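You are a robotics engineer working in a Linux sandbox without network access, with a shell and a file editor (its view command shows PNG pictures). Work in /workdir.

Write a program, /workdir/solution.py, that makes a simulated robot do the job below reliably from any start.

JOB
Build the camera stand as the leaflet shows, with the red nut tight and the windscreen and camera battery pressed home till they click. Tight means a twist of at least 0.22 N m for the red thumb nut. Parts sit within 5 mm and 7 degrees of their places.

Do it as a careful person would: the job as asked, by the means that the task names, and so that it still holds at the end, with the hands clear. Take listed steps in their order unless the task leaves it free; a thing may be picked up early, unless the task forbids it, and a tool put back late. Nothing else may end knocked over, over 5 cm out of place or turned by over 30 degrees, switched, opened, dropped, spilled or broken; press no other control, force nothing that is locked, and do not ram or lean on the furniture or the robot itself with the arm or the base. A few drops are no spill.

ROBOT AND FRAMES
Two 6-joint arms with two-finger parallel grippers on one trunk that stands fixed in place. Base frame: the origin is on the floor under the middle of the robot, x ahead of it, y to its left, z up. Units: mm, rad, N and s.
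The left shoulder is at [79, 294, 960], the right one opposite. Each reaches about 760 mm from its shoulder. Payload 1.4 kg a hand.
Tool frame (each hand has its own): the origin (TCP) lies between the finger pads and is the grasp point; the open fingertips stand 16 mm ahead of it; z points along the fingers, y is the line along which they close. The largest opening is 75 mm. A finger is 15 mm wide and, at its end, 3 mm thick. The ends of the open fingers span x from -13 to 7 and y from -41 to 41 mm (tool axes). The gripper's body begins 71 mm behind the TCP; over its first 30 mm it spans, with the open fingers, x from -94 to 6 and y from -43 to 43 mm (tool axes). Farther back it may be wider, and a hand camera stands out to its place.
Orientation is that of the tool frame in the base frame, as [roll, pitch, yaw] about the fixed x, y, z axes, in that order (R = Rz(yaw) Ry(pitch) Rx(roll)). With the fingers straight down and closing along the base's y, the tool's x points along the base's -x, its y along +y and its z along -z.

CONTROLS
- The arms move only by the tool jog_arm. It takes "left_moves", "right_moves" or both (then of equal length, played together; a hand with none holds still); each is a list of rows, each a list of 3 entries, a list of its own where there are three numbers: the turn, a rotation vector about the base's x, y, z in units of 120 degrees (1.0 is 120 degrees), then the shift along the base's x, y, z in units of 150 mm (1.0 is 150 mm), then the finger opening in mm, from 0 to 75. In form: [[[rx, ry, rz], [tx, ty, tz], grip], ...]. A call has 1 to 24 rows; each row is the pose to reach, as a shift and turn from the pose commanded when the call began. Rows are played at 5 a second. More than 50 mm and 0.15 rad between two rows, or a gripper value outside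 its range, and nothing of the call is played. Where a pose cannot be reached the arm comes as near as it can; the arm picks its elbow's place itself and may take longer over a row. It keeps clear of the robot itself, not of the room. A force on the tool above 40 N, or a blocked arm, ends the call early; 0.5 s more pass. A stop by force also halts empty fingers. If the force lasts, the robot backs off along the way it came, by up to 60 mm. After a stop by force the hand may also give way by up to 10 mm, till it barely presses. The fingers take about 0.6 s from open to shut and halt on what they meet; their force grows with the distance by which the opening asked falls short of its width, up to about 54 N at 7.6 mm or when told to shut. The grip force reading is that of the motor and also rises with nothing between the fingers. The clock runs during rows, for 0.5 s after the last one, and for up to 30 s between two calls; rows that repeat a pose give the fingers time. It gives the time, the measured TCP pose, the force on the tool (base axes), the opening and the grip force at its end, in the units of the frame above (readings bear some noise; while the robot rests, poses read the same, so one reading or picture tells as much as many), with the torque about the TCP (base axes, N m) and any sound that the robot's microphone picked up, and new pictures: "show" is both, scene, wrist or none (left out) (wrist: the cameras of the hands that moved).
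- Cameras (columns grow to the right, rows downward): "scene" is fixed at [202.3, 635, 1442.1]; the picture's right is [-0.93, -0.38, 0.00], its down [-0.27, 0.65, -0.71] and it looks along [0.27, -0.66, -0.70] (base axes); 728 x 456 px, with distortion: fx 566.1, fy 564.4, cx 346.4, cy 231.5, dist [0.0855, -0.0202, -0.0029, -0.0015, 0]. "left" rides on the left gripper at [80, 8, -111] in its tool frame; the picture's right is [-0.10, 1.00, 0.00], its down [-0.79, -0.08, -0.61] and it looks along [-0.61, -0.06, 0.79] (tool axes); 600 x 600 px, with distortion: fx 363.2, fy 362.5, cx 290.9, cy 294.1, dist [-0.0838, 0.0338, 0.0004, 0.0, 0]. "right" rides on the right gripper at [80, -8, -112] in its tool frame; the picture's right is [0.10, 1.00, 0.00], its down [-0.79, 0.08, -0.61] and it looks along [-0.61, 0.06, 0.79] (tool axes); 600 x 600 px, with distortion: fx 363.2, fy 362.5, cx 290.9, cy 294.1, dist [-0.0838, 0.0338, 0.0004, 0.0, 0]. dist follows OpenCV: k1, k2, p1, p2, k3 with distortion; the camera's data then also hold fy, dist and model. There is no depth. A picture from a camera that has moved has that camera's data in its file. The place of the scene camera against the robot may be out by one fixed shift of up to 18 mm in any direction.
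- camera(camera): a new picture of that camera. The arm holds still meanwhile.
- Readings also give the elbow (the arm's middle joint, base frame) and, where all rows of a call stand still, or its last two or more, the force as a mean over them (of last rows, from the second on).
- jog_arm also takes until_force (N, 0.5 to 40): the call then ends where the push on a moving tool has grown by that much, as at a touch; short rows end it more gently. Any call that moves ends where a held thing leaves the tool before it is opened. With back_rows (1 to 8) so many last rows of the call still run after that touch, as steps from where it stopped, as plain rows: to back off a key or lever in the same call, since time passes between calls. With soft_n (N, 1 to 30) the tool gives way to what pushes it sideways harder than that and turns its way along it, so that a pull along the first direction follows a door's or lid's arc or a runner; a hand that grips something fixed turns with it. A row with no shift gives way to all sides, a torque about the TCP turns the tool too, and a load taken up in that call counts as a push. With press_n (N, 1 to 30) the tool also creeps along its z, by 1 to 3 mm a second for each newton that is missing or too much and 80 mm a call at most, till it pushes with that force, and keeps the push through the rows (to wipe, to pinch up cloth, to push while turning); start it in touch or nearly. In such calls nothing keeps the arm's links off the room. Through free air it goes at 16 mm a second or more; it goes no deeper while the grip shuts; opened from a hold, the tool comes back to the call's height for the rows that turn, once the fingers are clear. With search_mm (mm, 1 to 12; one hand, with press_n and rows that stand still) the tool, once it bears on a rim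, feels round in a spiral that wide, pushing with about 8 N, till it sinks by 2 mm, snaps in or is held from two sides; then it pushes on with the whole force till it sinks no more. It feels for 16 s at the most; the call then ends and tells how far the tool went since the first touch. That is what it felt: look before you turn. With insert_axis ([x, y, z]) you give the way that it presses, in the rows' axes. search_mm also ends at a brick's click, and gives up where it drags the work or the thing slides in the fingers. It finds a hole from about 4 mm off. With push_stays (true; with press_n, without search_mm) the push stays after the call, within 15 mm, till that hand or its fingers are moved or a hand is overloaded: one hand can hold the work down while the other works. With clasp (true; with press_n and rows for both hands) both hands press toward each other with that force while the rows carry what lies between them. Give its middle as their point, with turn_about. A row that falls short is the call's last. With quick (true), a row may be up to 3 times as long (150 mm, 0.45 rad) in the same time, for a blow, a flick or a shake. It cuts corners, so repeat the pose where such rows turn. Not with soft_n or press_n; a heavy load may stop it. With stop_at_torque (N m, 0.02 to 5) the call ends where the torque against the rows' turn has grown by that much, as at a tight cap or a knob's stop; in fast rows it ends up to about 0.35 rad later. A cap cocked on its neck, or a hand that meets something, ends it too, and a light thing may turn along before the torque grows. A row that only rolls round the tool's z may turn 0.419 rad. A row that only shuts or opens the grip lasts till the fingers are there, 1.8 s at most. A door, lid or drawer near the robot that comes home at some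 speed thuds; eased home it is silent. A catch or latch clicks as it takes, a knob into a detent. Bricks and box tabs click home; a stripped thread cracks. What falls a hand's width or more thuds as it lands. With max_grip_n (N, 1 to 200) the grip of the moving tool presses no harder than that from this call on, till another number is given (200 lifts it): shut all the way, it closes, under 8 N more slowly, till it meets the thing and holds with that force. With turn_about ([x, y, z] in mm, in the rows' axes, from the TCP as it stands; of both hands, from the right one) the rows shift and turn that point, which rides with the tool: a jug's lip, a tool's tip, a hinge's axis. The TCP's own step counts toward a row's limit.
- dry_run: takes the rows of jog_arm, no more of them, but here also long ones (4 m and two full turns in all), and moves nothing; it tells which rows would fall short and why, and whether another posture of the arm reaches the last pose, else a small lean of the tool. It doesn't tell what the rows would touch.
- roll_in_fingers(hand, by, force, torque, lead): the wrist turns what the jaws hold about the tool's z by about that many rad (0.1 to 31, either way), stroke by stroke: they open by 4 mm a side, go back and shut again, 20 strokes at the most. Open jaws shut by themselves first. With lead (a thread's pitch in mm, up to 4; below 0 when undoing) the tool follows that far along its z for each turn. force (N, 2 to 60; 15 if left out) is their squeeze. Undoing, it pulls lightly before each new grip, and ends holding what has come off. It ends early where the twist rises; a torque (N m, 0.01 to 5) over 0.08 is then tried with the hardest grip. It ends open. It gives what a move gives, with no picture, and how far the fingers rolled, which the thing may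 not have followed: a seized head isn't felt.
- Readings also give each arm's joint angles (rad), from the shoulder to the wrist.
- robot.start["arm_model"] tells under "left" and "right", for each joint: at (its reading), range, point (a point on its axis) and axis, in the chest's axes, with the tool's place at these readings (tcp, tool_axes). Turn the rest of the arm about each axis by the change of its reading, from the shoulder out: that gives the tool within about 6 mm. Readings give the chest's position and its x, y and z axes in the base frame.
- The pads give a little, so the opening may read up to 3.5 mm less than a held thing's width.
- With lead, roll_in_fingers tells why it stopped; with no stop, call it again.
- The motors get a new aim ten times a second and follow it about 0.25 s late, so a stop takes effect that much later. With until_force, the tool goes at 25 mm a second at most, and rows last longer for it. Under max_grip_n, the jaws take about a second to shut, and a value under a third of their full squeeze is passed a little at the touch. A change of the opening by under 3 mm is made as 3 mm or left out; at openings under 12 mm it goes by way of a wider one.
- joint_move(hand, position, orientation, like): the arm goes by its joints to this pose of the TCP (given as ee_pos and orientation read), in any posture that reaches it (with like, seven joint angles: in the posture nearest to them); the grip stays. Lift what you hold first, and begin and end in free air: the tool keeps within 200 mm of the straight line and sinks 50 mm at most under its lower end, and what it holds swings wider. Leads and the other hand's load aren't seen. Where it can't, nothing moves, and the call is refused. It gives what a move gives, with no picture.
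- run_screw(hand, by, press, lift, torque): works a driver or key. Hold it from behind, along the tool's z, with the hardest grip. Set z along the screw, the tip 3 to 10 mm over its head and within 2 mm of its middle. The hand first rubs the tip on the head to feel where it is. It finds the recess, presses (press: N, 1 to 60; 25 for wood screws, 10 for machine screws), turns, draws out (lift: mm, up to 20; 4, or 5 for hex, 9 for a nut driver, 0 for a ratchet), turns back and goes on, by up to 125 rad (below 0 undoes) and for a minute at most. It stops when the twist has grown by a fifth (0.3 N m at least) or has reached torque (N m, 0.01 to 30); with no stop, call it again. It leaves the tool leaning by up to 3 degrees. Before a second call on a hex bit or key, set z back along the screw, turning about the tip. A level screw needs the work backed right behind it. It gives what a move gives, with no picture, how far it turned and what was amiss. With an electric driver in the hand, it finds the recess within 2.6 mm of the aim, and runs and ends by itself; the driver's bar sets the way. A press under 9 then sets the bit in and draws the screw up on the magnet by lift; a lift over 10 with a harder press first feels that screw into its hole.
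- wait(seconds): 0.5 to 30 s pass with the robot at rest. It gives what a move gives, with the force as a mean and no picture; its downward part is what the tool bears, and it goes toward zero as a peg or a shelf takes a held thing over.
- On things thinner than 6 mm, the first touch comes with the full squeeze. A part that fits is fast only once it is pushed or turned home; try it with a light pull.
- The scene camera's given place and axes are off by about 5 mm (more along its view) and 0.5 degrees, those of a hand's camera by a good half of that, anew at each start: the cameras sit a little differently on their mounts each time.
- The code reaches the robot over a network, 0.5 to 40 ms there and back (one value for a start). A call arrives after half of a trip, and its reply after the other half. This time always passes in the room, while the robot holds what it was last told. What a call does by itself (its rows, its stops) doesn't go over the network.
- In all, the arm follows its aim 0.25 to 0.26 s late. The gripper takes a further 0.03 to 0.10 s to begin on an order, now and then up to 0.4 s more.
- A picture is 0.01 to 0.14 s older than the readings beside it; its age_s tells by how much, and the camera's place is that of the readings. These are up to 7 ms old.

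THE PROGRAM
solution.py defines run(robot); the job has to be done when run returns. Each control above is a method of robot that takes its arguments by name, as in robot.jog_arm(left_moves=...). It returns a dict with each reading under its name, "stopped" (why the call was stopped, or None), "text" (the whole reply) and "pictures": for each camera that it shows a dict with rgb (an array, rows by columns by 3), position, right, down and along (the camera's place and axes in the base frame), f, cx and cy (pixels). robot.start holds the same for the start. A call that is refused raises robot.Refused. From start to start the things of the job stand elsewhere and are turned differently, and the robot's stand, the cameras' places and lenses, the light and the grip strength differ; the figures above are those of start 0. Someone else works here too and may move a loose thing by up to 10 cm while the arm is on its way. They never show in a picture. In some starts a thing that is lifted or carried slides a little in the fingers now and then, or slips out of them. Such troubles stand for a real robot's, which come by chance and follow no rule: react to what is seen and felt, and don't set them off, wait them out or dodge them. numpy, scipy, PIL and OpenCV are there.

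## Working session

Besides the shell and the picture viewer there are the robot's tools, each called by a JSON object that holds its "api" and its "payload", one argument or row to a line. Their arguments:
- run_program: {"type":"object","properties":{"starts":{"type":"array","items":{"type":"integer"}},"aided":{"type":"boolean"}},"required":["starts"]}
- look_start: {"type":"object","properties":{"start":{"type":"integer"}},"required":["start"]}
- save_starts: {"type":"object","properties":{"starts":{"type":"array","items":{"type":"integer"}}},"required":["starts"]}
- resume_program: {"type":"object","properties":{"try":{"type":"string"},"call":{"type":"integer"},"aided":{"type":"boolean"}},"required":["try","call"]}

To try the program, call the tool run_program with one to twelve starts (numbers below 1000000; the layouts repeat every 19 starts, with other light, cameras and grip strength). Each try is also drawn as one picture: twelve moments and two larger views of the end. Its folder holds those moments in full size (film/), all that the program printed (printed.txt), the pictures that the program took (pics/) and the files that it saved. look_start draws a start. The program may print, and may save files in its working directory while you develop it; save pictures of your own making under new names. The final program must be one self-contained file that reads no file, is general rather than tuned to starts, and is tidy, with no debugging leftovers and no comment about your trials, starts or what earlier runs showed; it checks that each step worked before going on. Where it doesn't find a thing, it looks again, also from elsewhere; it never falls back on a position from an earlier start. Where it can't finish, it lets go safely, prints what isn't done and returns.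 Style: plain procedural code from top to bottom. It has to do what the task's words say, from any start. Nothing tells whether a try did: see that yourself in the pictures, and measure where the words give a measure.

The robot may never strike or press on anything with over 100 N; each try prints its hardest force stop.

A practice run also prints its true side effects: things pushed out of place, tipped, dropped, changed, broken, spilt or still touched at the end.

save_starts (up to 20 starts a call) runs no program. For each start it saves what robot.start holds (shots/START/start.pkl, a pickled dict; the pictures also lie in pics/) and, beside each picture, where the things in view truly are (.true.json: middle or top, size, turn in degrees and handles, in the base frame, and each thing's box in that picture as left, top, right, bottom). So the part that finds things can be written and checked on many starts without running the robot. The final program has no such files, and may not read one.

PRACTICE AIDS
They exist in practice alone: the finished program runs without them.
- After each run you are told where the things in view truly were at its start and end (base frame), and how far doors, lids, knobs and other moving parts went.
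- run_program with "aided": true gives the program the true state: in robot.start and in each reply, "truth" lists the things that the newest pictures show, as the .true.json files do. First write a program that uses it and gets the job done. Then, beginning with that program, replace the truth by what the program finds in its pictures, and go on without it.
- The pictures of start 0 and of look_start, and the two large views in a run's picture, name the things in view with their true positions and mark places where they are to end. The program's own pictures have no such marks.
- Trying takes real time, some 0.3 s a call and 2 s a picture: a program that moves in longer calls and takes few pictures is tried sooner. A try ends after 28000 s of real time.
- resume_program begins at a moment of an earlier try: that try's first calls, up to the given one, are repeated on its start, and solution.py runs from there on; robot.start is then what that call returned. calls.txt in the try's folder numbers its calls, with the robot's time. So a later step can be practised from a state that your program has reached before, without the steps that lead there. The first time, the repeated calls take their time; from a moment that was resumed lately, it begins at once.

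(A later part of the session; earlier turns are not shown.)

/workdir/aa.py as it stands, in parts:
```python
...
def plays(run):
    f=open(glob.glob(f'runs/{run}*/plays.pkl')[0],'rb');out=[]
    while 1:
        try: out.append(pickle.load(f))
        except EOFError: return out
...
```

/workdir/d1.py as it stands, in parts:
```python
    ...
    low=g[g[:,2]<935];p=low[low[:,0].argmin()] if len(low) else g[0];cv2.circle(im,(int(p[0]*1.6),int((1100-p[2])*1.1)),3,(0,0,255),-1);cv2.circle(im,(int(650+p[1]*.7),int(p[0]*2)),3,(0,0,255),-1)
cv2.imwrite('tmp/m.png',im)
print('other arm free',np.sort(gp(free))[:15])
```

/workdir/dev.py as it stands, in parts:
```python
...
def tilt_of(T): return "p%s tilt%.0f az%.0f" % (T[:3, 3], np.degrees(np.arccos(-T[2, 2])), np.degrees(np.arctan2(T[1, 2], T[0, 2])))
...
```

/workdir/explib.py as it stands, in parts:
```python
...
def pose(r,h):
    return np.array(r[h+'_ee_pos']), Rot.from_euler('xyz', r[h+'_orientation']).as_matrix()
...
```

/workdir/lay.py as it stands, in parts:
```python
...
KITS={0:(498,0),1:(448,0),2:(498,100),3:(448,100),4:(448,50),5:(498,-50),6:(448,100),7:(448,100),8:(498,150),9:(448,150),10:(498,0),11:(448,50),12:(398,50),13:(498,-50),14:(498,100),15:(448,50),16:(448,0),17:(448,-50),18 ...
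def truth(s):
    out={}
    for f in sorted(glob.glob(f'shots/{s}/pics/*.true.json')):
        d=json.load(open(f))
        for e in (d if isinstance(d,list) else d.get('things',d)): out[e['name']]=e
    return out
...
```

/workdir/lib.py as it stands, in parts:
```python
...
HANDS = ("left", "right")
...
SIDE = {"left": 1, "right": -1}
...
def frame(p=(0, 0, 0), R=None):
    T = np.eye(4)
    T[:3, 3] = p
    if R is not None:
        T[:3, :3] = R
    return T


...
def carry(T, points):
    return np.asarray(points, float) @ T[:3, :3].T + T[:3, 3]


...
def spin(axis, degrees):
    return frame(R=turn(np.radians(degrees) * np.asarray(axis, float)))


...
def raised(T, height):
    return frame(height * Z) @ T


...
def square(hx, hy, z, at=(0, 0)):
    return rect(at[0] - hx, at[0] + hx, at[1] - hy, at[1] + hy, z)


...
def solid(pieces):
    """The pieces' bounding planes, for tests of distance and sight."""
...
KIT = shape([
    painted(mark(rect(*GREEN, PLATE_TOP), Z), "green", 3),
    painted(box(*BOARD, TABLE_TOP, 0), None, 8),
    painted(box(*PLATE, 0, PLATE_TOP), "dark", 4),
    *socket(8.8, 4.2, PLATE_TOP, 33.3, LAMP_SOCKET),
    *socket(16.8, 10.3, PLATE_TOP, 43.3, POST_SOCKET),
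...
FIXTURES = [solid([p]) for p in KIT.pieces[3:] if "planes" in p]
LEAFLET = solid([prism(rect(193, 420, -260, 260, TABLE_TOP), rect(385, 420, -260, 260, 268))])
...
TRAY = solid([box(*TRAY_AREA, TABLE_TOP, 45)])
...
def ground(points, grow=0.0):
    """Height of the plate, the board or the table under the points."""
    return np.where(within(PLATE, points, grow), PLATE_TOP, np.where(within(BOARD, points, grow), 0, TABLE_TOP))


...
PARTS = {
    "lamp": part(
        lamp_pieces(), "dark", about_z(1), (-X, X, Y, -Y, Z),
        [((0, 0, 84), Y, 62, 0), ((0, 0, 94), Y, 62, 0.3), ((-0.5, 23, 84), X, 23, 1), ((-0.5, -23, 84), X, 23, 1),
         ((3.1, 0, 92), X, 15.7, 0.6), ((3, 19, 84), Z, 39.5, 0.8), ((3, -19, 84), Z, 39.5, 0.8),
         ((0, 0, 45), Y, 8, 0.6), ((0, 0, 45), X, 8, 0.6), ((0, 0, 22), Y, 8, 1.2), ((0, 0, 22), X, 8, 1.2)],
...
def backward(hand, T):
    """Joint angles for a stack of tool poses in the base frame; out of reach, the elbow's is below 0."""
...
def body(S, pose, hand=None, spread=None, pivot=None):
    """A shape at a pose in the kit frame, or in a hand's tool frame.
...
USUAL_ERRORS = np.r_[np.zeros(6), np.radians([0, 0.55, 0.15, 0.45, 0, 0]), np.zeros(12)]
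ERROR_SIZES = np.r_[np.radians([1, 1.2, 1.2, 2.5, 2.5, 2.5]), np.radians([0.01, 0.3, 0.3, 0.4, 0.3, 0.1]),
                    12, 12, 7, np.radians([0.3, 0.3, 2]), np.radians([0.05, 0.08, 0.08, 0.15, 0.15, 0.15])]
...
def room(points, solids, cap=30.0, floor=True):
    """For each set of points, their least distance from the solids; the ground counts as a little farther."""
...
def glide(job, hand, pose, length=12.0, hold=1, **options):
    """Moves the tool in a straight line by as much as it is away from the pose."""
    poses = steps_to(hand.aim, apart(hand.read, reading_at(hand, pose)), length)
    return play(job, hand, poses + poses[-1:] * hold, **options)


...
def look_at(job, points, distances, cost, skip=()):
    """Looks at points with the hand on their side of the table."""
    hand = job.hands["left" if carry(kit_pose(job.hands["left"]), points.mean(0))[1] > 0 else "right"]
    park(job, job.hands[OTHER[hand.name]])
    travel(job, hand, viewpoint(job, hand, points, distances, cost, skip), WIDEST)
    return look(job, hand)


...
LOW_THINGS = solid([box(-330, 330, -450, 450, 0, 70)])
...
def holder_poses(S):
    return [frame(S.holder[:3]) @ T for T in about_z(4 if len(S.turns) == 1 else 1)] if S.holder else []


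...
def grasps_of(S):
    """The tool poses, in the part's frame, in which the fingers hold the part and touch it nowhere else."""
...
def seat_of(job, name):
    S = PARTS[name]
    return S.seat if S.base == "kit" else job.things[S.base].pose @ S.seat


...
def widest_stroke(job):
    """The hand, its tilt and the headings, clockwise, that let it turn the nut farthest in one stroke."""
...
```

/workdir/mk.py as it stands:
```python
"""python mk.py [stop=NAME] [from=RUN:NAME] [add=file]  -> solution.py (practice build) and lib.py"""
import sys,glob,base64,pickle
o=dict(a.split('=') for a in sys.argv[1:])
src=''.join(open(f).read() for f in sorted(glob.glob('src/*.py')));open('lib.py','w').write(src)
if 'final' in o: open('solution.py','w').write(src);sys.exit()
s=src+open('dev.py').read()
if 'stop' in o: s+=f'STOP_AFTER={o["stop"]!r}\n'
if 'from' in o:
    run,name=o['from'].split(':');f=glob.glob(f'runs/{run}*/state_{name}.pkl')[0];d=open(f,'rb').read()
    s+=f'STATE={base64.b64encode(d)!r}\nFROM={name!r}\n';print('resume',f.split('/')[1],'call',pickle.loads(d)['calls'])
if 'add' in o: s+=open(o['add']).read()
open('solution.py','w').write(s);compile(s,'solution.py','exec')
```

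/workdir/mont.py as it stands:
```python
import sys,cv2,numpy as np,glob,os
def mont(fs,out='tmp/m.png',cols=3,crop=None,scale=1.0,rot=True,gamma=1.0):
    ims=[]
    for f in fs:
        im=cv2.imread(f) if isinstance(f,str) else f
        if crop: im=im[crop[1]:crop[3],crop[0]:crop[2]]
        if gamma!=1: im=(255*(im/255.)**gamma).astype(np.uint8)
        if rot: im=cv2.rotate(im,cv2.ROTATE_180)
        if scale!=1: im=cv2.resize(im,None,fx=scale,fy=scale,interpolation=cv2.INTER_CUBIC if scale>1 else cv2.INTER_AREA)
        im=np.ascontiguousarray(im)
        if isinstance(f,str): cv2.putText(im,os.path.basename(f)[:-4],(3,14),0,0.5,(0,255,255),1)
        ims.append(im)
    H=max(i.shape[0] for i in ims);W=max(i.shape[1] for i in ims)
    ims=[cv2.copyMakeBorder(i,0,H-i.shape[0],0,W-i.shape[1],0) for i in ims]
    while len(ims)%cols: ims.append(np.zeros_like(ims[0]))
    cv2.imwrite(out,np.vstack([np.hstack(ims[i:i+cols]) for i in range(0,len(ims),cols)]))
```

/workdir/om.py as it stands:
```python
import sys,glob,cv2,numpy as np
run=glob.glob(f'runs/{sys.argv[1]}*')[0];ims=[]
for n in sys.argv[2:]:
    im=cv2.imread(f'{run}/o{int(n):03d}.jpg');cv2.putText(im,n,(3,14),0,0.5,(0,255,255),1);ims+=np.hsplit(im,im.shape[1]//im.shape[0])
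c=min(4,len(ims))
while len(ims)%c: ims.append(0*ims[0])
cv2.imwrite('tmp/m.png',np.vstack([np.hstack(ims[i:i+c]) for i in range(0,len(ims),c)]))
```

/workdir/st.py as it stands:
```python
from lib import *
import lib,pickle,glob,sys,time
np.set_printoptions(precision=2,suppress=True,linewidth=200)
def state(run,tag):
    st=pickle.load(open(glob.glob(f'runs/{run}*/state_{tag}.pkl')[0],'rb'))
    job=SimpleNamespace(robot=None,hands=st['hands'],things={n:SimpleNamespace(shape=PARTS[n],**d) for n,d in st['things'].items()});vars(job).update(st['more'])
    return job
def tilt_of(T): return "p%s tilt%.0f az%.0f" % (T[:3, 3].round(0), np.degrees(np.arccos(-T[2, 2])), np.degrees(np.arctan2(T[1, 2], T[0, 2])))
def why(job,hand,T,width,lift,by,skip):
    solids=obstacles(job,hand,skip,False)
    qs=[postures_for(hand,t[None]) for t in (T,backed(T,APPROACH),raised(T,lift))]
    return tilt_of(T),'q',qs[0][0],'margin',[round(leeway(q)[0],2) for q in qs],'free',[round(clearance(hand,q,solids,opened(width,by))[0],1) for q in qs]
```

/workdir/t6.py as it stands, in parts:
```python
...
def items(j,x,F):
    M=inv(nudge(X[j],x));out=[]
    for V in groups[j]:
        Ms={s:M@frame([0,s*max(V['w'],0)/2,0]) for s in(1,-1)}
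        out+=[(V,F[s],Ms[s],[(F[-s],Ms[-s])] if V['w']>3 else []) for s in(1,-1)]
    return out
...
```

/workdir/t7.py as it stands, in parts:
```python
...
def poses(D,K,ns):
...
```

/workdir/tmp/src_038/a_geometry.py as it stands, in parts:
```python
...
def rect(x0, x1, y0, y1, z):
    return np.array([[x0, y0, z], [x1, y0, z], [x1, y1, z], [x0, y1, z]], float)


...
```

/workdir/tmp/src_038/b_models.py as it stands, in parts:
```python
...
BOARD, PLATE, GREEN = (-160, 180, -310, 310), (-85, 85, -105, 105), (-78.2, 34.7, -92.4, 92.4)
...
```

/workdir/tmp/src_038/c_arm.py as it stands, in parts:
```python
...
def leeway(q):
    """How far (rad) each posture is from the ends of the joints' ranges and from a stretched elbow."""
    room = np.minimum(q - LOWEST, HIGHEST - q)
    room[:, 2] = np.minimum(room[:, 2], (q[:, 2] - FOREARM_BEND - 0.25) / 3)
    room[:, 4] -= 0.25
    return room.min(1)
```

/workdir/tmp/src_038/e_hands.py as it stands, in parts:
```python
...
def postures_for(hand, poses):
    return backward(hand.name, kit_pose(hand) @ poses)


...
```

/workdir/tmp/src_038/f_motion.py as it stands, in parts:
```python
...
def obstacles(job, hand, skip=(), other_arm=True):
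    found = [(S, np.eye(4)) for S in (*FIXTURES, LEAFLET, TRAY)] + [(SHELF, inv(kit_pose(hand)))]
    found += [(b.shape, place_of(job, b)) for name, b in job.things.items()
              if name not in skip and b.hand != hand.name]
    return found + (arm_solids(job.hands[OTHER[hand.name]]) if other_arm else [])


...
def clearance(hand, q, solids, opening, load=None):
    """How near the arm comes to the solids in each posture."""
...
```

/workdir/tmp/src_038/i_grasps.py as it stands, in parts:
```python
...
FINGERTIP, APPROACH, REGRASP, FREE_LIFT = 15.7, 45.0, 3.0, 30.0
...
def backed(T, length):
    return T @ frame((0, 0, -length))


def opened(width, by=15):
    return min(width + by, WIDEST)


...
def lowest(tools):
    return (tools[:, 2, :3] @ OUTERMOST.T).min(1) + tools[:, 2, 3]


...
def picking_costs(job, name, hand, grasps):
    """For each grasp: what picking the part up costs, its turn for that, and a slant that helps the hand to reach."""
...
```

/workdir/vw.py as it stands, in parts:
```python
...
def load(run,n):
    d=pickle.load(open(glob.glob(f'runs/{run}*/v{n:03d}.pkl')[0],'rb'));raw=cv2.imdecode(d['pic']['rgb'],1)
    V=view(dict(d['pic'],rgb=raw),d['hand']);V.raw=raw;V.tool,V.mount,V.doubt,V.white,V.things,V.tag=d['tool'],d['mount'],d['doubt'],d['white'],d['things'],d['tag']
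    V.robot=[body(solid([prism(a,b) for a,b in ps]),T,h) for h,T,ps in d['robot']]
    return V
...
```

View /workdir/runs/038_start85/film.png

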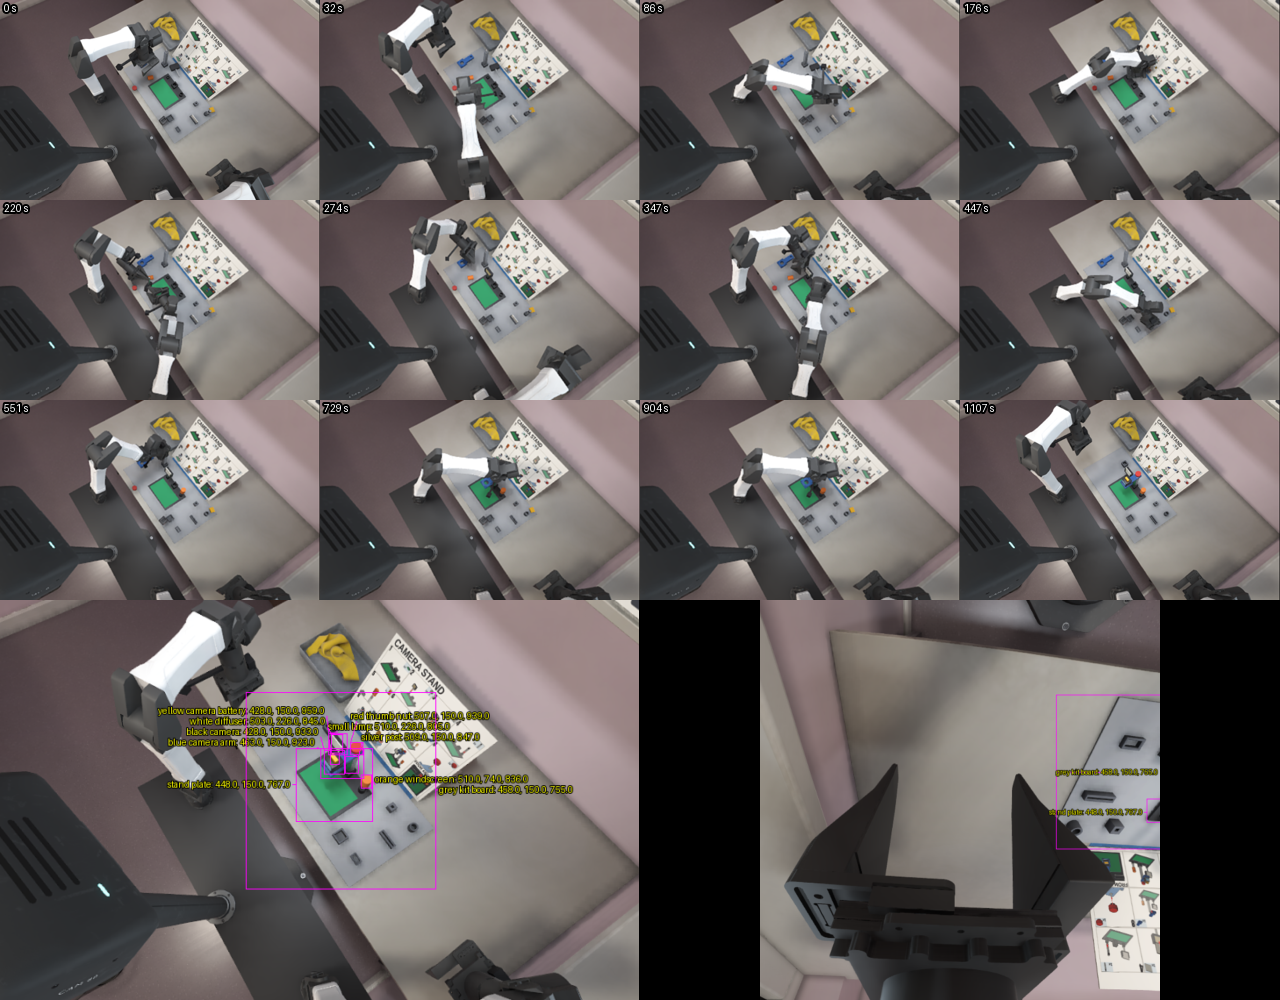

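```bash
cd /workdir && for d in runs/037_* runs/035_*; do echo -n "$(basename $d) idle: "; grep twist $d/log.txt | awk '{print $4}' | python3 -c "
import sys,numpy as np
v=np.array([float(x) for x in sys.stdin]);print('n',len(v),'med %.2f'%np.median(v[:max(3,len(v)-10)]),'last',v[-9:])"; done
```

```text
037_start62 idle: n 26 med 0.14 last [ 0.09  0.13  0.15 -0.02  0.27  0.33  0.48  0.5   0.54]
037_start63 idle: n 28 med 0.11 last [ 0.11 -0.08  0.22  0.29  0.4   0.42  0.41  0.36  0.54]
037_start64 idle: n 28 med 0.11 last [ 0.07 -0.1   0.17  0.34  0.35  0.3   0.32  0.42  0.57]
037_start65 idle: n 26 med 0.11 last [ 0.12  0.12  0.12 -0.    0.2   0.31  0.36  0.43  0.56]
037_start66 idle: n 26 med 0.11 last [ 0.1   0.1   0.11 -0.04  0.23  0.32  0.37  0.46  0.49]
037_start67 idle: n 26 med 0.14 last [ 0.17 -0.02  0.15  0.02  0.21  0.28  0.36  0.51  0.55]
037_start68 idle: n 26 med 0.13 last [ 0.1   0.12  0.09 -0.06  0.24  0.26  0.39  0.43  0.52]
037_start69 idle: n 26 med 0.11 last [ 0.08  0.08  0.1  -0.1   0.24  0.32  0.32  0.47  0.52]
037_start70 idle: n 26 med 0.13 last [ 0.12  0.1   0.13 -0.03  0.27  0.33  0.31  0.45  0.51]
037_start71 idle: n 27 med 0.14 last [ 0.18  0.12 -0.13  0.17  0.31  0.31  0.42  0.52  0.57]
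037_start72 idle: n 26 med 0.12 last [ 0.12  0.19  0.08 -0.08  0.14  0.31  0.36  0.43  0.56]
037_start73 idle: n 26 med 0.12 last [ 0.09  0.12  0.15 -0.03  0.26  0.25  0.41  0.45  0.53]
035_start50 idle: n 26 med 0.11 last [ 0.08  0.13  0.12 -0.07  0.17  0.27  0.35  0.46  0.58]
035_start51 idle: n 27 med 0.15 last [ 0.16  0.16 -0.1   0.22  0.34  0.38  0.36  0.47  0.61]
035_start52 idle: n 26 med 0.14 last [ 0.13  0.15  0.14 -0.09  0.17  0.34  0.4   0.49  0.6 ]
035_start53 idle: n 26 med 0.10 last [ 0.1   0.1   0.16 -0.04  0.23  0.32  0.3   0.45  0.54]
035_start54 idle: n 26 med 0.12 last [ 0.06  0.1   0.11 -0.05  0.21  0.29  0.32  0.46  0.53]
035_start55 idle: n 25 med 0.11 last [ 0.09  0.13  0.13  0.17 -0.23  0.32  0.33  0.38  0.54]
035_start56 idle: n 29 med 0.15 last [-0.12  0.21  0.27  0.39  0.43  0.52  0.4   0.21  0.56]
035_start57 idle: n 27 med 0.16 last [ 0.13  0.13 -0.09  0.23  0.26  0.29  0.4   0.45  0.58]
035_start58 idle: n 27 med 0.12 last [ 0.16  0.13 -0.09  0.2   0.27  0.35  0.41  0.41  0.53]
035_start59 idle: n 28 med 0.15 last [ 0.14 -0.05  0.21  0.26  0.37  0.42  0.43  0.31  0.59]
035_start60 idle: n 27 med 0.11 last [ 0.11  0.11 -0.14  0.2   0.27  0.36  0.28  0.4   0.58]
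035_start61 idle: n 27 med 0.12 last [ 0.12  0.1  -0.04  0.15  0.21  0.44  0.45  0.44  0.55]
```

```bash
cd /workdir && python mk.py && grep -n "\[29 \|\[3[0-9] " runs/037_start66/log.txt | cut -c1-200; python om.py 037_start66 $(grep -E "^\[3[0-5] " runs/037_start66/log.txt | grep -oE " o[0-9]{3} " | tr -d ' o'); cat > tmp/q.py <<'E'
import pickle,sys,numpy as np
f=open(sys.argv[1]+'/plays.pkl','rb');a,b=int(sys.argv[2]),int(sys.argv[3])
while True:
    try:d=pickle.load(f)
    except EOFError:break
    if a<=d['call']<=b: print(d['call'],d['hand'],d['read'][:3,3].round(1),(d['aim'][:3,3]-d['read'][:3,3]).round(1),'F',d['force'],'w',d['width'],d['load'])
E
cp tmp/q.py pl.py; python pl.py runs/037_start66 29 38
```

```text
19:[29 222s] take lamp left w62.0 slant[-5. -0. 19.]-0 p[149.3 114.7  19.6] tilt15 az78 grasp [ 7.4  0.  82. ] [-1.   0.   0.3]
20:[32 228s] o012 l kit0.89 (-1.5 -2.5 -1.5|-0.1 0.1 -0.0) lamp 0.91/293 (-0.2 -0.1 -1.8|1.7 -0.0 -0.2)
21:[35 234s] TROUBLE mount:2402 mount:2252 bring_home:2150 pick_up:1832 take:1776 Trouble('the left hand did not get hold of the lamp')
22:[35 234s] STATE lamp1 35
23:[39 238s] hunt lamp
29 right [ 295.7 -424.3 1010.3] [-0.5  0.6  1.4] F [ 2.72 -0.13 -0.12] w 74.9 None
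31 left [596.6 248.9 804.9] [-0.9 -0.9 -0.8] F [-3.51  0.94  1.59] w 74.9 None
33 left [597.9 254.8 781.4] [ 2.3 -1.  -1.1] F [-8.85  1.77  2.01] w 74.9 None
34 left [603.6 258.4 761.5] [ 1.8 -1.1 -1.2] F [-9.13  1.66  1.46] w 74.9 None
35 left [604.4 258.  761.2] [ 1.  -0.7 -0.9] F [-0.35 -0.65  1.27] w 66.5 None
36 left [604.1 258.4 762. ] [ 0.3 -0.4 -0.8] F [ 7.3 -2.8  0.6] w 66.5 None
37 left [603.  257.9 760.3] [1.4 0.1 0.9] F [ 6.16 -1.7  -0.61] w 74.9 None
38 left [598.7 249.8 803.4] [ 0.8 -0.7  1.7] F [-1.8  0.2 -0.8] w 74.9 None
```

{"api": "run_program", "payload": {
  "starts": [84,80]
}}

```text
start 84: the program ran to its end; ended at 938 s after 402 calls; force stops 0; side effects: none; picture: runs/039_start84/film.png
truly, at the start (base frame, mm): silver post middle [603.0, 325.0, 839.0], turned -90.0 degrees; blue camera arm middle [598.0, 417.0, 755.0], turned 115.0 degrees; black camera middle [459.0, -27.0, 774.0], turned -115.0 degrees; small lamp middle [694.0, 71.0, 773.0], turned -180.0 degrees; white diffuser middle [528.0, -105.0, 770.0], turned -90.0 degrees; silver microphone middle [618.0, -120.0, 789.0], turned -90.0 degrees; red thumb nut middle [370.0, -3.0, 756.0], turned 158.0 degrees; yellow camera battery middle [379.0, -154.0, 751.0], turned 95.0 degrees; orange windscreen middle [350.0, 61.0, 759.0], turned -171.0 degrees; stand plate middle [498.0, 150.0, 767.0], turned -90.0 degrees; grey kit board middle [508.0, 150.0, 755.0], turned -90.0 degrees
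truly, at the end (base frame, mm): silver post middle [559.0, 150.0, 847.0], turned -90.0 degrees; blue camera arm middle [513.0, 151.0, 923.0], turned -91.0 degrees; black camera middle [477.0, 151.0, 933.0], turned -91.0 degrees; small lamp middle [559.0, 226.0, 805.0], turned -90.0 degrees; white diffuser middle [553.0, 226.0, 845.0], turned -90.0 degrees; silver microphone middle [560.0, 74.0, 797.0], turned -90.0 degrees; red thumb nut middle [557.0, 150.0, 939.0], turned 99.0 degrees; yellow camera battery middle [477.0, 151.0, 959.0], turned -90.0 degrees; orange windscreen middle [560.0, 74.0, 836.0], turned -178.0 degrees; stand plate middle [498.0, 150.0, 767.0], turned -90.0 degrees; grey kit board middle [508.0, 150.0, 755.0], turned -90.0 degrees
The camera stand is built.

start 80: the program ran to its end; ended at 925 s after 402 calls; force stops 0; side effects: none; picture: runs/039_start80/film.png
truly, at the start (base frame, mm): silver post middle [553.0, 225.0, 839.0], turned -90.0 degrees; blue camera arm middle [476.0, 265.0, 755.0], turned -12.0 degrees; black camera middle [305.0, 123.0, 774.0], turned 52.0 degrees; small lamp middle [570.0, -60.0, 757.0], turned 79.0 degrees; white diffuser middle [478.0, -205.0, 770.0], turned -90.0 degrees; silver microphone middle [568.0, -220.0, 789.0], turned -90.0 degrees; red thumb nut middle [298.0, 224.0, 756.0], turned -122.0 degrees; yellow camera battery middle [376.0, -258.0, 751.0], turned 32.0 degrees; orange windscreen middle [326.0, -70.0, 759.0], turned -60.0 degrees; stand plate middle [448.0, 50.0, 767.0], turned -90.0 degrees; grey kit board middle [458.0, 50.0, 755.0], turned -90.0 degrees; stand leaflet middle [745.0, 53.0, 873.0], turned -91.0 degrees
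truly, at the end (base frame, mm): silver post middle [509.0, 50.0, 847.0], turned -90.0 degrees; blue camera arm middle [463.0, 49.0, 923.0], turned -90.0 degrees; black camera middle [427.0, 49.0, 933.0], turned -90.0 degrees; small lamp middle [509.0, 126.0, 805.0], turned -93.0 degrees; white diffuser middle [503.0, 126.0, 845.0], turned -93.0 degrees; silver microphone middle [510.0, -26.0, 797.0], turned -86.0 degrees; red thumb nut middle [507.0, 50.0, 939.0], turned -142.0 degrees; yellow camera battery middle [427.0, 49.0, 959.0], turned -90.0 degrees; orange windscreen middle [510.0, -26.0, 836.0], turned 44.0 degrees
The camera stand is built.
```

```bash
cd /workdir && cat lay.py p1.py | head -90; python - <<'E'
import json,glob,numpy as np
import sys;sys.path.insert(0,'.')
from lay import *
for s in range(19):
    t=truth(s)
    if s==0: print(t)
E
```

```text
import json,glob,numpy as np
KITS={0:(498,0),1:(448,0),2:(498,100),3:(448,100),4:(448,50),5:(498,-50),6:(448,100),7:(448,100),8:(498,150),9:(448,150),10:(498,0),11:(448,50),12:(398,50),13:(498,-50),14:(498,100),15:(448,50),16:(448,0),17:(448,-50),18:(498,0)}
def truth(s):
    out={}
    for f in sorted(glob.glob(f'shots/{s}/pics/*.true.json')):
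        d=json.load(open(f))
        for e in (d if isinstance(d,list) else d.get('things',d)): out[e['name']]=e
    return out
if __name__=='__main__':
    for s in range(10,19):
        t=truth(s);k=np.array([*KITS[s],745])
        line=f'{s:2d} K({k[0]:.0f},{k[1]:.0f}) '
        for n,a in (('small lamp','L'),('blue camera arm','A'),('black camera','C'),('red thumb nut','N'),('orange windscreen','W'),('yellow camera battery','B')):
            if n in t:
                e=t[n];c=np.array(e['centre'])-k;line+=f"{a}({c[0]:.0f},{c[1]:.0f},{c[2]:.0f} y{e.get('yaw',0):.0f} t{e.get('tilt',0):.0f}) "
            else: line+=a+'? '
        print(line)
    for s in range(19):
        t=truth(s);k=np.array([*KITS[s],745])
        print(s,[(n[:9],list(np.array(t[n]['centre'])-k),t[n]['size'],t[n]['yaw']) for n in ('stand leaflet','grey tray') if n in t].__repr__().replace('np.float64',''))
from sv import *
import sys
def fake(s,things):
    hands={}
    for n in HANDS:
        hands[n]=SimpleNamespace(name=n,errors=USUAL_ERRORS,doubt=np.diag(ERROR_SIZES**2),kit=frame((*lay.KITS[s],745)),mount=frame((80,8*SIDE[n],-111))@spin(Y,-37.7)@spin(Z,90),white=None,grip=75,load=None,width=75,shunned=[])
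        h=hands[n];h.read=frame((290,420*SIDE[n],1010))@spin(Y,180);h.q=h.q_seen=backward(n,h.read)[0];h.aim=h.read
    return SimpleNamespace(hands=hands,things={n:body(PARTS[n],T) for n,T in things.items()},heard='',done=set(),lost={},fast=set())
def tilt(T): return 'tilt%.0f az%.0f'%(np.degrees(np.arccos(-T[2,2])),np.degrees(np.arctan2(T[1,2],T[0,2])))
if __name__=='__main__':
  found=pickle.load(open('tmp/found.pkl','rb'))
  for n,S in PARTS.items():
    t=time.time();print(n,len(grasps_of(S).poses),'%.1fs'%(time.time()-t),end='; ')
  print()
  for s in ([int(a) for a in sys.argv[1:]] or STARTS):
    job=fake(s,found[s]);line=f'{s:2d} '
    for n,S in PARTS.items():
        if n in job.things:
            t=time.time()
            try:
                h,G,w,sl=choose_pick(job,n)
                line+=f'{n[:3]} {h.name[0]} w{w:.0f}{"S" if sl[1,2] else ""} {tilt(job.things[n].pose@G)} {time.time()-t:.0f}s| '
            except Trouble as e: line+=f'{n[:3]} FAIL {time.time()-t:.0f}s| '
        job.things[n]=body(S,seat_of(job,n));job.done.add(n)
    print(line,flush=True)
{'silver post': {'name': 'silver post', 'centre': [603.0, 175.0, 839.0], 'size': [20.0, 20.0, 188.0], 'yaw': -90.0, 'tilt': 0, 'foot_top_z': [745.0, 933.0], 'box': [197, 210, 231, 295]}, 'blue camera arm': {'name': 'blue camera arm', 'centre': [507.0, 303.0, 755.0], 'size': [52.0, 122.0, 21.0], 'yaw': -9.0, 'tilt': 0, 'foot_top_z': [745.0, 766.0], 'box': [194, 339, 277, 427]}, 'black camera': {'name': 'black camera', 'centre': [357.0, 54.0, 774.0], 'size': [40.0, 40.0, 58.0], 'yaw': 93.0, 'tilt': 0, 'foot_top_z': [745.0, 803.0], 'box': [381, 253, 413, 294]}, 'small lamp': {'name': 'small lamp', 'centre': [638.0, -52.0, 757.0], 'size': [62.0, 23.0, 104.0], 'yaw': 3.0, 'tilt': 90, 'foot_top_z': [745.0, 768.0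], 'box': [256, 175, 293, 219]}, 'white diffuser': {'name': 'white diffuser', 'centre': [528.0, -255.0, 770.0], 'size': [55.0, 3.0, 51.0], 'yaw': -90.0, 'tilt': 0, 'foot_top_z': [745.0, 796.0], 'box': [364, 130, 372, 155]}, 'red thumb nut': {'name': 'red thumb nut', 'centre': [419.0, 189.0, 756.0], 'size': [34.0, 32.0, 22.0], 'yaw': -26.0, 'tilt': 0, 'foot_top_z': [745.0, 767.0], 'box': [314, 324, 338, 348]}, 'yellow camera battery': {'name': 'yellow camera battery', 'centre': [569.0, -352.0, 746.0], 'size': [25.0, 11.0, 33.0], 'yaw': -163.0, 'tilt': 90, 'foot_top_z': [740.0, 751.0], 'box': [364, 122, 370, 135]}, 'orange windscreen': {'name': 'orange windscreen', 'centre': [337.0, -110.0, 760.0], 'size': [30.0, 29.0, 38.0], 'yaw': -77.0, 'tilt': 108, 'foot_top_z': [739.0, 780.0], 'box': [423, 210, 449, 233]}, 'stand plate': {'name': 'stand plate', 'centre': [498.0, 0.0, 767.0], 'size': [210.0, 170.0, 44.0], 'yaw': -90.0, 'tilt': 0, 'foot_top_z': [745.0, 789.0], 'box': [256, 210, 381, 301]}, 'grey kit board': {'name': 'grey kit board', 'centre': [508.0, 0.0, 755.0], 'size': [620.0, 340.0, 31.0], 'yaw': -90.0, 'tilt': 0, 'foot_top_z': [740.0, 771.0], 'box': [129, 134, 463, 438]}}
```

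```bash
cd /workdir && python - <<'E'
import numpy as np,cv2
from lay import *
for n in ('small lamp','blue camera arm','black camera','red thumb nut','orange windscreen','yellow camera battery'):
    rows=[]
    for s in range(19):
        t=truth(s)
        if n in t:
            e=t[n];c=np.array(e['centre'])-[*KITS[s],745];rows.append('%d,%d%s'%(c[0],c[1],'' if e['tilt'] in(0,90) else ' t%d'%e['tilt']))
    print(n,' | '.join(rows))
print([(KITS[s],[round(v) for v in np.array(truth(s)[n]['centre'][:2])-KITS[s]]) for s in range(19) for n in truth(s) if 'tray' in n])
print({n for s in range(19) for n in truth(s)})
E
cat sv.py | head -30
```

```text
small lamp 140,-52 | 139,-120 | 137,-112 | 121,20 | 122,-110 | 105,-180 t1 | 146,52 | 133,-129 | 196,-79 | 143,86 | 131,-94 | 148,-167 | 110,-105 | 69,-156 t89 | 66,-178 | 141,-113 t89 | 133,-177 | 130,-180 | 140,65
blue camera arm 9,303 | 60,363 t3 | 79,276 | -50,280 | 28,215 | 55,304 | -39,329 t3 | -27,181 | 100,266 | 10,274 | 47,308 | 111,271 | 0,285 | -34,197 | 25,185 | 99,288 | 99,284 | 49,235 | 6,239
black camera -141,54 | -53,-182 t5 | -135,-156 | -56,-180 t5 | -143,73 | -57,-161 t3 | -157,-62 | -130,-37 | -39,-177 | -140,-157 | -143,22 | -90,-165 | -152,-60 | -144,43 | -134,-4 | -90,-165 | -156,21 | -159,92 | -126,-71
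red thumb nut -79,189 | -144,15 | -141,139 | -21,147 | -150,174 | -125,-57 | -148,91 | -159,31 | -128,-153 | -170,140 | -43,154 | 49,150 | -119,152 | -168,-92 t23 | -153,142 | 5,153 | -31,138 | -146,151 | 44,138
orange windscreen -161,-110 t108 | -134,-86 | -134,10 | -155,-41 | -122,-120 | -144,-177 | -149,4 | -125,-102 | -148,-89 | -38,142 | -155,-166 | -172,-2 t98 | -172,-121 t98 | -30,-141 | -130,70 | -145,-88 | -47,-142 | 11,-172 | -137,-173
yellow camera battery 71,-352 | 7,-325 | 0,-389 | 114,-376 | -72,-308 | -34,-291 | -79,-320 t97 | -28,-241 | -119,-304 | 168,-270 | 59,-272 | -19,-344 | -135,-183 | -50,-325 t91 | -79,-292 | -90,-356 | -22,-234 | 117,-337 | -20,-209
[]
{'stand leaflet', 'small lamp', 'silver post', 'orange windscreen', 'grey kit board', 'yellow camera battery', 'silver microphone', 'blue camera arm', 'white diffuser', 'red thumb nut', 'stand plate', 'black camera'}
from lib import *
import pickle,glob,lay,time
from mont import mont
np.set_printoptions(precision=2,suppress=True,linewidth=200)
NAMES=dict(lamp='small lamp',diffuser='white diffuser',microphone='silver microphone',windscreen='orange windscreen',post='silver post',arm='blue camera arm',nut='red thumb nut',camera='black camera',battery='yellow camera battery')
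def survey(s):
    f=sorted(glob.glob(f'runs/00[78]_start{s}/views.pkl'))[-1];out=[]
    for d in pickle.load(open(f,'rb')):
        V=view(d['pic'],d['hand']);V.raw=d['pic']['rgb'];V.tool,V.mount,V.doubt,V.robot=d['tool'],d['mount'],d['doubt'],[body(gripper(75,True),np.eye(4),V.hand)]
        b=body(KIT,np.eye(4));W=copy(V);W.doubt=np.eye(6)*1e-10;settle([W],[b],(1,));V.share=b.share
        if V.share<.65:
            V.doubt=np.diag([8,8,8,.03,.03,.03])**2;rng=np.random.default_rng(0);V=max((fit_kit(V,[],(14,10,7,5,3,2,1.5,1,1),rng.normal(size=6)*[6,6,6,.02,.02,.02]) for k in range(20)),key=lambda V:V.met);V.doubt=V.left
        V.white=np.median(sample(V.rgb,pixels(V,BOARD_POINTS[in_sight(V,BOARD_POINTS,[(V.robot[0].shape,V.tool,3)])])),0)
        if V.share>0.65: out.append(V)
    return out
def centre(s,n):
    t=lay.truth(s).get(NAMES[n])
    return None if t is None else np.array(t['centre'])-[*lay.KITS[s],745]
STARTS=[0,1,2,3,4,5,6,7,8,9,11,12,13,15]
def overlay(V,items,centre,half,px=220,extra=None):
    """items: (shape,pose,colour)"""
    c=pixels(V,np.array(centre,float));hw=half*363/np.linalg.norm(lens_pose(V)[:3,3]-centre);sc=px/(2*hw)
    A=np.array([[-sc,0,px/2+sc*c[0]],[0,-sc,px/2+sc*c[1]]])
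    src=(255*(V.raw[:,:,::-1]/255.)**0.7).astype(np.uint8) if extra is None else cv2.cvtColor(np.uint8(127+127*extra),cv2.COLOR_GRAY2BGR)
    im=cv2.warpAffine(src,A,(px,px),flags=cv2.INTER_CUBIC)
    for S,T,col in items:
        i=edges_in_sight(V,S,T,[(o.shape,body_pose(V,o),1) for o in V.robot])
        for u in pixels(V,carry(T,S.P[i]))@A[:,:2].T+A[:,2]: cv2.circle(im,(int(u[0]*8),int(u[1]*8)),5,col,-1,cv2.LINE_AA,3)
    return im
```

```bash
cd /workdir && cat > p2.py <<'E'
"""python p2.py FIRST LAST : the planner alone on random layouts (perfect arms and eyes)"""
import os; os.environ['OMP_NUM_THREADS']=os.environ['OPENBLAS_NUM_THREADS']='1'
import lib,sys,time,lay,pickle,traceback
from lib import *
from st import tilt_of
cv2.setNumThreads(1)
ZONES=dict(lamp=(55,190,-200,110),arm=(-60,125,170,375),camera=(-170,-30,-200,110),nut=(-172,60,-165,200),windscreen=(-175,25,-190,155),battery=(-145,175,-400,-170))
def layout(seed):
    rng=np.random.default_rng(seed);kit=lay.KITS[int(rng.integers(19))];things={}
    for n in ('post','microphone','diffuser'): things[n]=holder_poses(PARTS[n])[0]
    fixed=[(S,np.eye(4)) for S in FIXTURES];plate=[(solid([KIT.pieces[2]]),np.eye(4))]
    for n,z in ZONES.items():
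        S=PARTS[n]
        for k in range(2000):
            rest=S.rests[int(rng.choice(3,p=(.6,.3,.1))) if n=='lamp' else 0]
            T=frame((rng.uniform(*z[:2]),rng.uniform(*z[2:]),0))@spin(Z,rng.uniform(0,360))@rest
            P=carry(T,S.skin);g=ground(P)
            if g.max()>0 or (g.min()<g.max() and ground(carry(T,S.core),-6)<0): continue
            T=raised(T,g.max());P=carry(T,S.skin)
            if room(P,fixed,floor=False)>1 and room(P,plate+[(LEAFLET,np.eye(4)),(TRAY,np.eye(4))],floor=False)>6 and room(P,[(PARTS[m].__dict__ and PARTS[m],U) for m,U in things.items()],floor=False)>14 and P[:,0].min()+kit[0]>205: break
        things[n]=T
    return kit,things
def fake(kit,things):
    hands={}
    for n in HANDS:
        h=hands[n]=SimpleNamespace(name=n,errors=USUAL_ERRORS,doubt=np.diag(ERROR_SIZES**2),kit=frame((*kit,745)),mount=frame((80,8*SIDE[n],-111))@spin(Y,-37.7)@spin(Z,90),white=None,grip=75,load=None,width=75,shunned=[],held_width=0,leans=False,force=np.zeros(3))
        h.read=frame((290,420*SIDE[n],1010))@spin(Y,180);h.q=h.q_seen=backward(n,h.read)[0];h.aim=h.read
    return SimpleNamespace(robot=SimpleNamespace(Refused=KeyboardInterrupt),hands=hands,things={n:body(PARTS[n],T) for n,T in things.items()},heard='',done=set(),lost={},fast=set())
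LOG=[];W=[0]
def play(job,hand,poses,may_stop=False,**o):
    hand.aim=hand.read=poses[-1];hand.q=backward(hand.name,hand.read)[0];hand.width=hand.grip or (hand.held_width if hand.load else W[0]);return False
def observe(job,hands,spreads): return [],{n:SimpleNamespace(good=True,hidden=False) for n in spreads}
def sink(job,hand,home): glide(job,hand,raised(home,PARTS[hand.load].slack));return 0
def inspect(job,hands,name): job.things[name].pose=seat_of(job,name);job.fast.add(name) if PARTS[name].clicks else 0
def hunt(job,name,views=()):
    b=job.things[name];job.things['unknown']=body(LOW_THINGS,np.eye(4))
    try: look_at(job,square(20,20,30,b.pose[:2,3]),(300,350,400,250),from_above)
    finally: del job.things['unknown']
_take=take
def take(job,hand,name,grasp,width,slant=np.eye(4)):
    W[0]=width;LOG.append('%s%s'%('H' if job.things[name].hand else 'p','' if np.allclose(slant,np.eye(4)) else '~'));_take(job,hand,name,grasp,width,slant)
def attempt(job,step,*a):
    try: step(job,*a);return True
    except (Trouble,ValueError,LookupError) as e: LOG.append('<%s: %s>'%(traceback.extract_tb(sys.exc_info()[2])[-2].name,e));return False
for f in (play,observe,sink,inspect,hunt,take,attempt): setattr(lib,f.__name__,f)
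lib.look=lambda job,hand,V=None:None;lib.screw_down=lambda job:widest_stroke(job)
def sim(job,only=None):
    for n,S in PARTS.items():
        if hasattr(S,'grasps'):
            if not hasattr(S,'costs0'): S.costs0=S.grasps.costs.copy()
            S.grasps.costs=S.costs0.copy()
        else: S.costs0=grasps_of(S).costs.copy()
        LOG.append(' '+n[:3]+':');at=carry(job.things[n].pose,S.middle)
        if (only and n not in only) or not any(attempt(job,mount,n,t) for t in range(4)):
            if not only or n in only: LOG.append('FAIL at %s'%at.round())
            job.things[n]=body(S,seat_of(job,n));job.done.add(n)
            for h in job.hands.values():
                h.load=None;h.grip=75;play(job,h,[frame((290,420*SIDE[h.name],1010))@spin(Y,180)])
if __name__=='__main__':
    for seed in range(int(sys.argv[1]),int(sys.argv[2])):
        t=time.time();kit,things=layout(seed);LOG.clear();sim(fake(kit,things),sys.argv[3:]);print(seed,kit,''.join(LOG),'%.0fs'%(time.time()-t),flush=True)
E
(python p2.py 0 40 > tmp/p2a.txt 2>&1 &); (python p2.py 40 80 > tmp/p2b.txt 2>&1 &); sleep 240; cat tmp/p2a.txt tmp/p2b.txt | cut -c1-300
```

```text
0 (448, 0)  lam:pH dif:p mic:p win:p pos:p arm:p~ nut:p cam:pp bat:pp<put_in: no free way for the right arm> 59s
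1 (498, 150)  lam:pp dif:p mic:p win:p pos:p arm:p nut:p cam:pp bat:p~ 32s
2 (448, 50)  lam:pp dif:p mic:p win:p pos:p arm:pp nut:p cam:p bat:p 38s
3 (448, 50)  lam:pH dif:p mic:p win:p pos:p arm:p nut:p cam:p~ bat:pp 49s
4 (498, -50)  lam:pH dif:p mic:p win:p pos:p arm:p nut:p cam:pp bat:pp 55s
40 (498, 0)  lam:pHH dif:p mic:p win:p pos:p arm:pH nut:p cam:p bat:p 43s
41 (398, 50)  lam:pH dif:p mic:p win:p pos:p arm:pp nut:p cam:p bat:pp 47s
42 (448, 0)  lam:pH dif:p mic:p win:pp pos:p arm:p nut:p cam:p bat:p 111s
43 (448, 150)  lam:pH dif:p mic:p win:p pos:p arm:p nut:p cam:p bat:p 37s
```

```bash
cd /workdir; sleep 570; cat tmp/p2a.txt tmp/p2b.txt | wc -l
```

```text
37
```

```bash
sleep 575; cd /workdir; cat tmp/p2a.txt tmp/p2b.txt | wc -l
```

```text
63
```

```bash
sleep 575; cd /workdir; cat tmp/p2a.txt tmp/p2b.txt | wc -l;  cat tmp/p2a.txt tmp/p2b.txt | grep "<" | sed 's/ dif:p mic:p//; s/ pos:p//' | cut -c1-420
```

```text
80
0 (448, 0)  lam:pH win:p arm:p~ nut:p cam:pp bat:pp<put_in: no free way for the right arm> 59s
6 (498, 150)  lam:<pick_up: no grasp leads the lamp to its place><pick_up: no grasp leads the lamp to its place><pick_up: no grasp leads the lamp to its place><pick_up: no grasp leads the lamp to its place>FAIL at [146. -98.  11.] win:p arm:p nut:p cam:p bat:p~p 46s
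14 (498, 100)  lam:<pick_up: no grasp leads the lamp to its place><pick_up: no grasp leads the lamp to its place><pick_up: no grasp leads the lamp to its place><pick_up: no grasp leads the lamp to its place>FAIL at [169. -67.  31.] win:pp arm:p nut:p cam:pp bat:pp 99s
16 (498, 0)  lam:<pick_up: no grasp leads the lamp to its place><pick_up: no grasp leads the lamp to its place><pick_up: no grasp leads the lamp to its place><pick_up: no grasp leads the lamp to its place>FAIL at [145. -91.  11.] win:p arm:pp nut:p cam:p bat:pp 37s
20 (448, 0)  lam:pH win:p arm:p nut:p cam:p bat:p<set_down: no free way for the right arm><set_down: no free way for the right arm>p 48s
50 (498, 100)  lam:<pick_up: no grasp leads the lamp to its place><pick_up: no grasp leads the lamp to its place><pick_up: no grasp leads the lamp to its place><pick_up: no grasp leads the lamp to its place>FAIL at [ 150. -181.   11.] win:p arm:pp nut:p cam:p bat:p 29s
53 (498, 100)  lam:ppp win:p arm:pp nut:p cam:p~<put_in: no free way for the left arm> bat:pp 41s
59 (498, 100)  lam:<pick_up: no grasp leads the lamp to its place><pick_up: no grasp leads the lamp to its place><pick_up: no grasp leads the lamp to its place><pick_up: no grasp leads the lamp to its place>FAIL at [161. 107.  31.] win:p arm:pp nut:p cam:p bat:pp 45s
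61 (498, 150)  lam:<pick_up: no grasp leads the lamp to its place><pick_up: no grasp leads the lamp to its place><pick_up: no grasp leads the lamp to its place><pick_up: no grasp leads the lamp to its place>FAIL at [123.  17.  31.] win:p arm:p nut:p cam:pp bat:p 32s
68 (448, 150)  lam:<pick_up: no grasp leads the lamp to its place><pick_up: no grasp leads the lamp to its place><pick_up: no grasp leads the lamp to its place><pick_up: no grasp leads the lamp to its place>FAIL at [142.  85.  11.] win:pp arm:p nut:p cam:p bat:pp 102s
72 (498, 0)  lam:<pick_up: no grasp leads the lamp to its place><pick_up: no grasp leads the lamp to its place><pick_up: no grasp leads the lamp to its place><pick_up: no grasp leads the lamp to its place>FAIL at [ 132. -184.   11.] win:p arm:pH nut:p cam:pp bat:pp 40s
73 (448, 50)  lam:<pick_up: no grasp leads the lamp to its place><pick_up: no grasp leads the lamp to its place><pick_up: no grasp leads the lamp to its place><pick_up: no grasp leads the lamp to its place>FAIL at [166. 107.  31.] win:p~ arm:p<take: no free way for the left arm>p nut:p cam:p bat:p 31s
77 (448, 0)  lam:pH win:p arm:pp nut:p cam:p<take: no free way for the right arm>p bat:pp<put_in: no free way for the left arm> 41s
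79 (498, 100)  lam:<pick_up: no grasp leads the lamp to its place><pick_up: no grasp leads the lamp to its place><pick_up: no grasp leads the lamp to its place><pick_up: no grasp leads the lamp to its place>FAIL at [121. -73.  11.] win:p~ arm:pp nut:p cam:p bat:p 28s
```

```bash
cd /workdir && cat > p3.py <<'E'
from p2 import *
import cv2
def top(job,name,size_=300):
    im=np.full((size_,size_,3),255,np.uint8);c=carry(job.things[name].pose,PARTS[name].middle);k=size_/300
    def P(p): return np.round(np.c_[size_/2-(p[:,1]-c[1])*k,size_/2-(p[:,0]-c[0])*k]).astype(np.int32)
    cv2.polylines(im,[P(rect(*BOARD,0)),P(rect(*PLATE,0))],True,(150,150,150));cv2.polylines(im,[P(rect(193,420,-260,260,0))],True,(255,0,0))
    for S,T in [(F,np.eye(4)) for F in FIXTURES]+[(b.shape,b.pose) for b in job.things.values()]:
        for p in S.pieces:
            if 'planes' in p: cv2.fillConvexPoly(im,cv2.convexHull(P(carry(T,np.vstack([p['low'],p['high']])))),(0,0,220) if S is PARTS[name] else (90,90,90))
    return im
if __name__=='__main__':
  ims=[];name=sys.argv[1]
  for seed in map(int,sys.argv[2:]):
    kit,things=layout(seed);job=fake(kit,things);b=job.things[name];S=b.shape;G=grasps_of(S);im=top(job,name);cv2.putText(im,f'{seed} {kit}',(3,14),0,.5,(0,0,0));ims.append(im)
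    out=[]
    for h in job.hands.values():
        tools=b.pose@G.poses;solids=obstacles(job,h,(name,),False);ok=np.flatnonzero((tools[:,2,2]<.5)&(lowest(tools)>-9))
        m=np.array([leeway(postures_for(h,T)) for T in (tools[ok],backed(tools[ok],APPROACH),raised(tools[ok],30))])
        fr=np.array([min(clearance(h,postures_for(h,T),solids,opened(G.widths[k]))[0] for T in (tools[k],backed(tools[k],APPROACH))) for k in ok])
        sc=np.minimum(m.min(0)*50,fr);j=np.argsort(-sc)[:1]
        out+=['%s w%.0f %s m%s free%.1f'%(h.name[0],G.widths[ok[i]],tilt_of(tools[ok[i]]).split('] ')[1],m[:,i].round(2),fr[i]) for i in j]
        out.append('npick %d'%np.isfinite(picking_costs(job,name,h,G)[0]).sum())
    print(seed,*out,sep=' | ')
  while len(ims)%4: ims.append(0*ims[0])
  cv2.imwrite('tmp/m.png',np.vstack([np.hstack(ims[i:i+4]) for i in range(0,len(ims),4)]))
E
python p3.py lamp 6 14 16 50 59 61 68 72 73 79
```

```text
6 | l w40 tilt45 az-25 m[0.27 0.34 0.26] free4.4 | npick 2 | r w62 tilt45 az65 m[-0.01  0.12 -0.03] free-0.7 | npick 0
14 | l w40 tilt60 az17 m[0.2  0.26 0.19] free13.4 | npick 6 | r w40 tilt60 az17 m[0.12 0.24 0.12] free13.4 | npick 3
16 | l w62 tilt45 az-65 m[-0.18  0.08 -0.19] free8.3 | npick 0 | r w40 tilt30 az25 m[0.13 0.19 0.11] free5.1 | npick 4
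50 | l w40 tilt45 az-5 m[-0.33 -0.2  -0.35] free8.5 | npick 0 | r w40 tilt30 az-5 m[0.09 0.16 0.08] free-0.7 | npick 0
59 | l w40 tilt30 az7 m[0.07 0.14 0.04] free-8.8 | npick 0 | r w40 tilt60 az7 m[-0.68 -0.61 -0.65] free-16.2 | npick 0
61 | l w40 tilt45 az8 m[0.35 0.4  0.34] free24.8 | npick 9 | r w40 tilt60 az8 m[-0.42 -0.22 -0.43] free-4.2 | npick 0
68 | l w40 tilt30 az2 m[0.34 0.37 0.33] free12.1 | npick 16 | r w40 tilt45 az2 m[-0.34 -0.3  -0.34] free-19.6 | npick 0
72 | l w8 tilt45 az-75 m[-0.47 -0.43 -0.47] free26.2 | npick 0 | r w40 tilt30 az15 m[0.1  0.17 0.08] free-2.2 | npick 0
73 | l w23 tilt60 az-73 m[0.12 0.24 0.12] free-8.9 | npick 0 | r w40 tilt60 az17 m[-0.21  0.08 -0.21] free-1.0 | npick 0
79 | l w8 tilt45 az-70 m[0.16 0.21 0.15] free-1.0 | npick 2 | r w40 tilt45 az20 m[0.23 0.31 0.22] free-1.4 | npick 1
```

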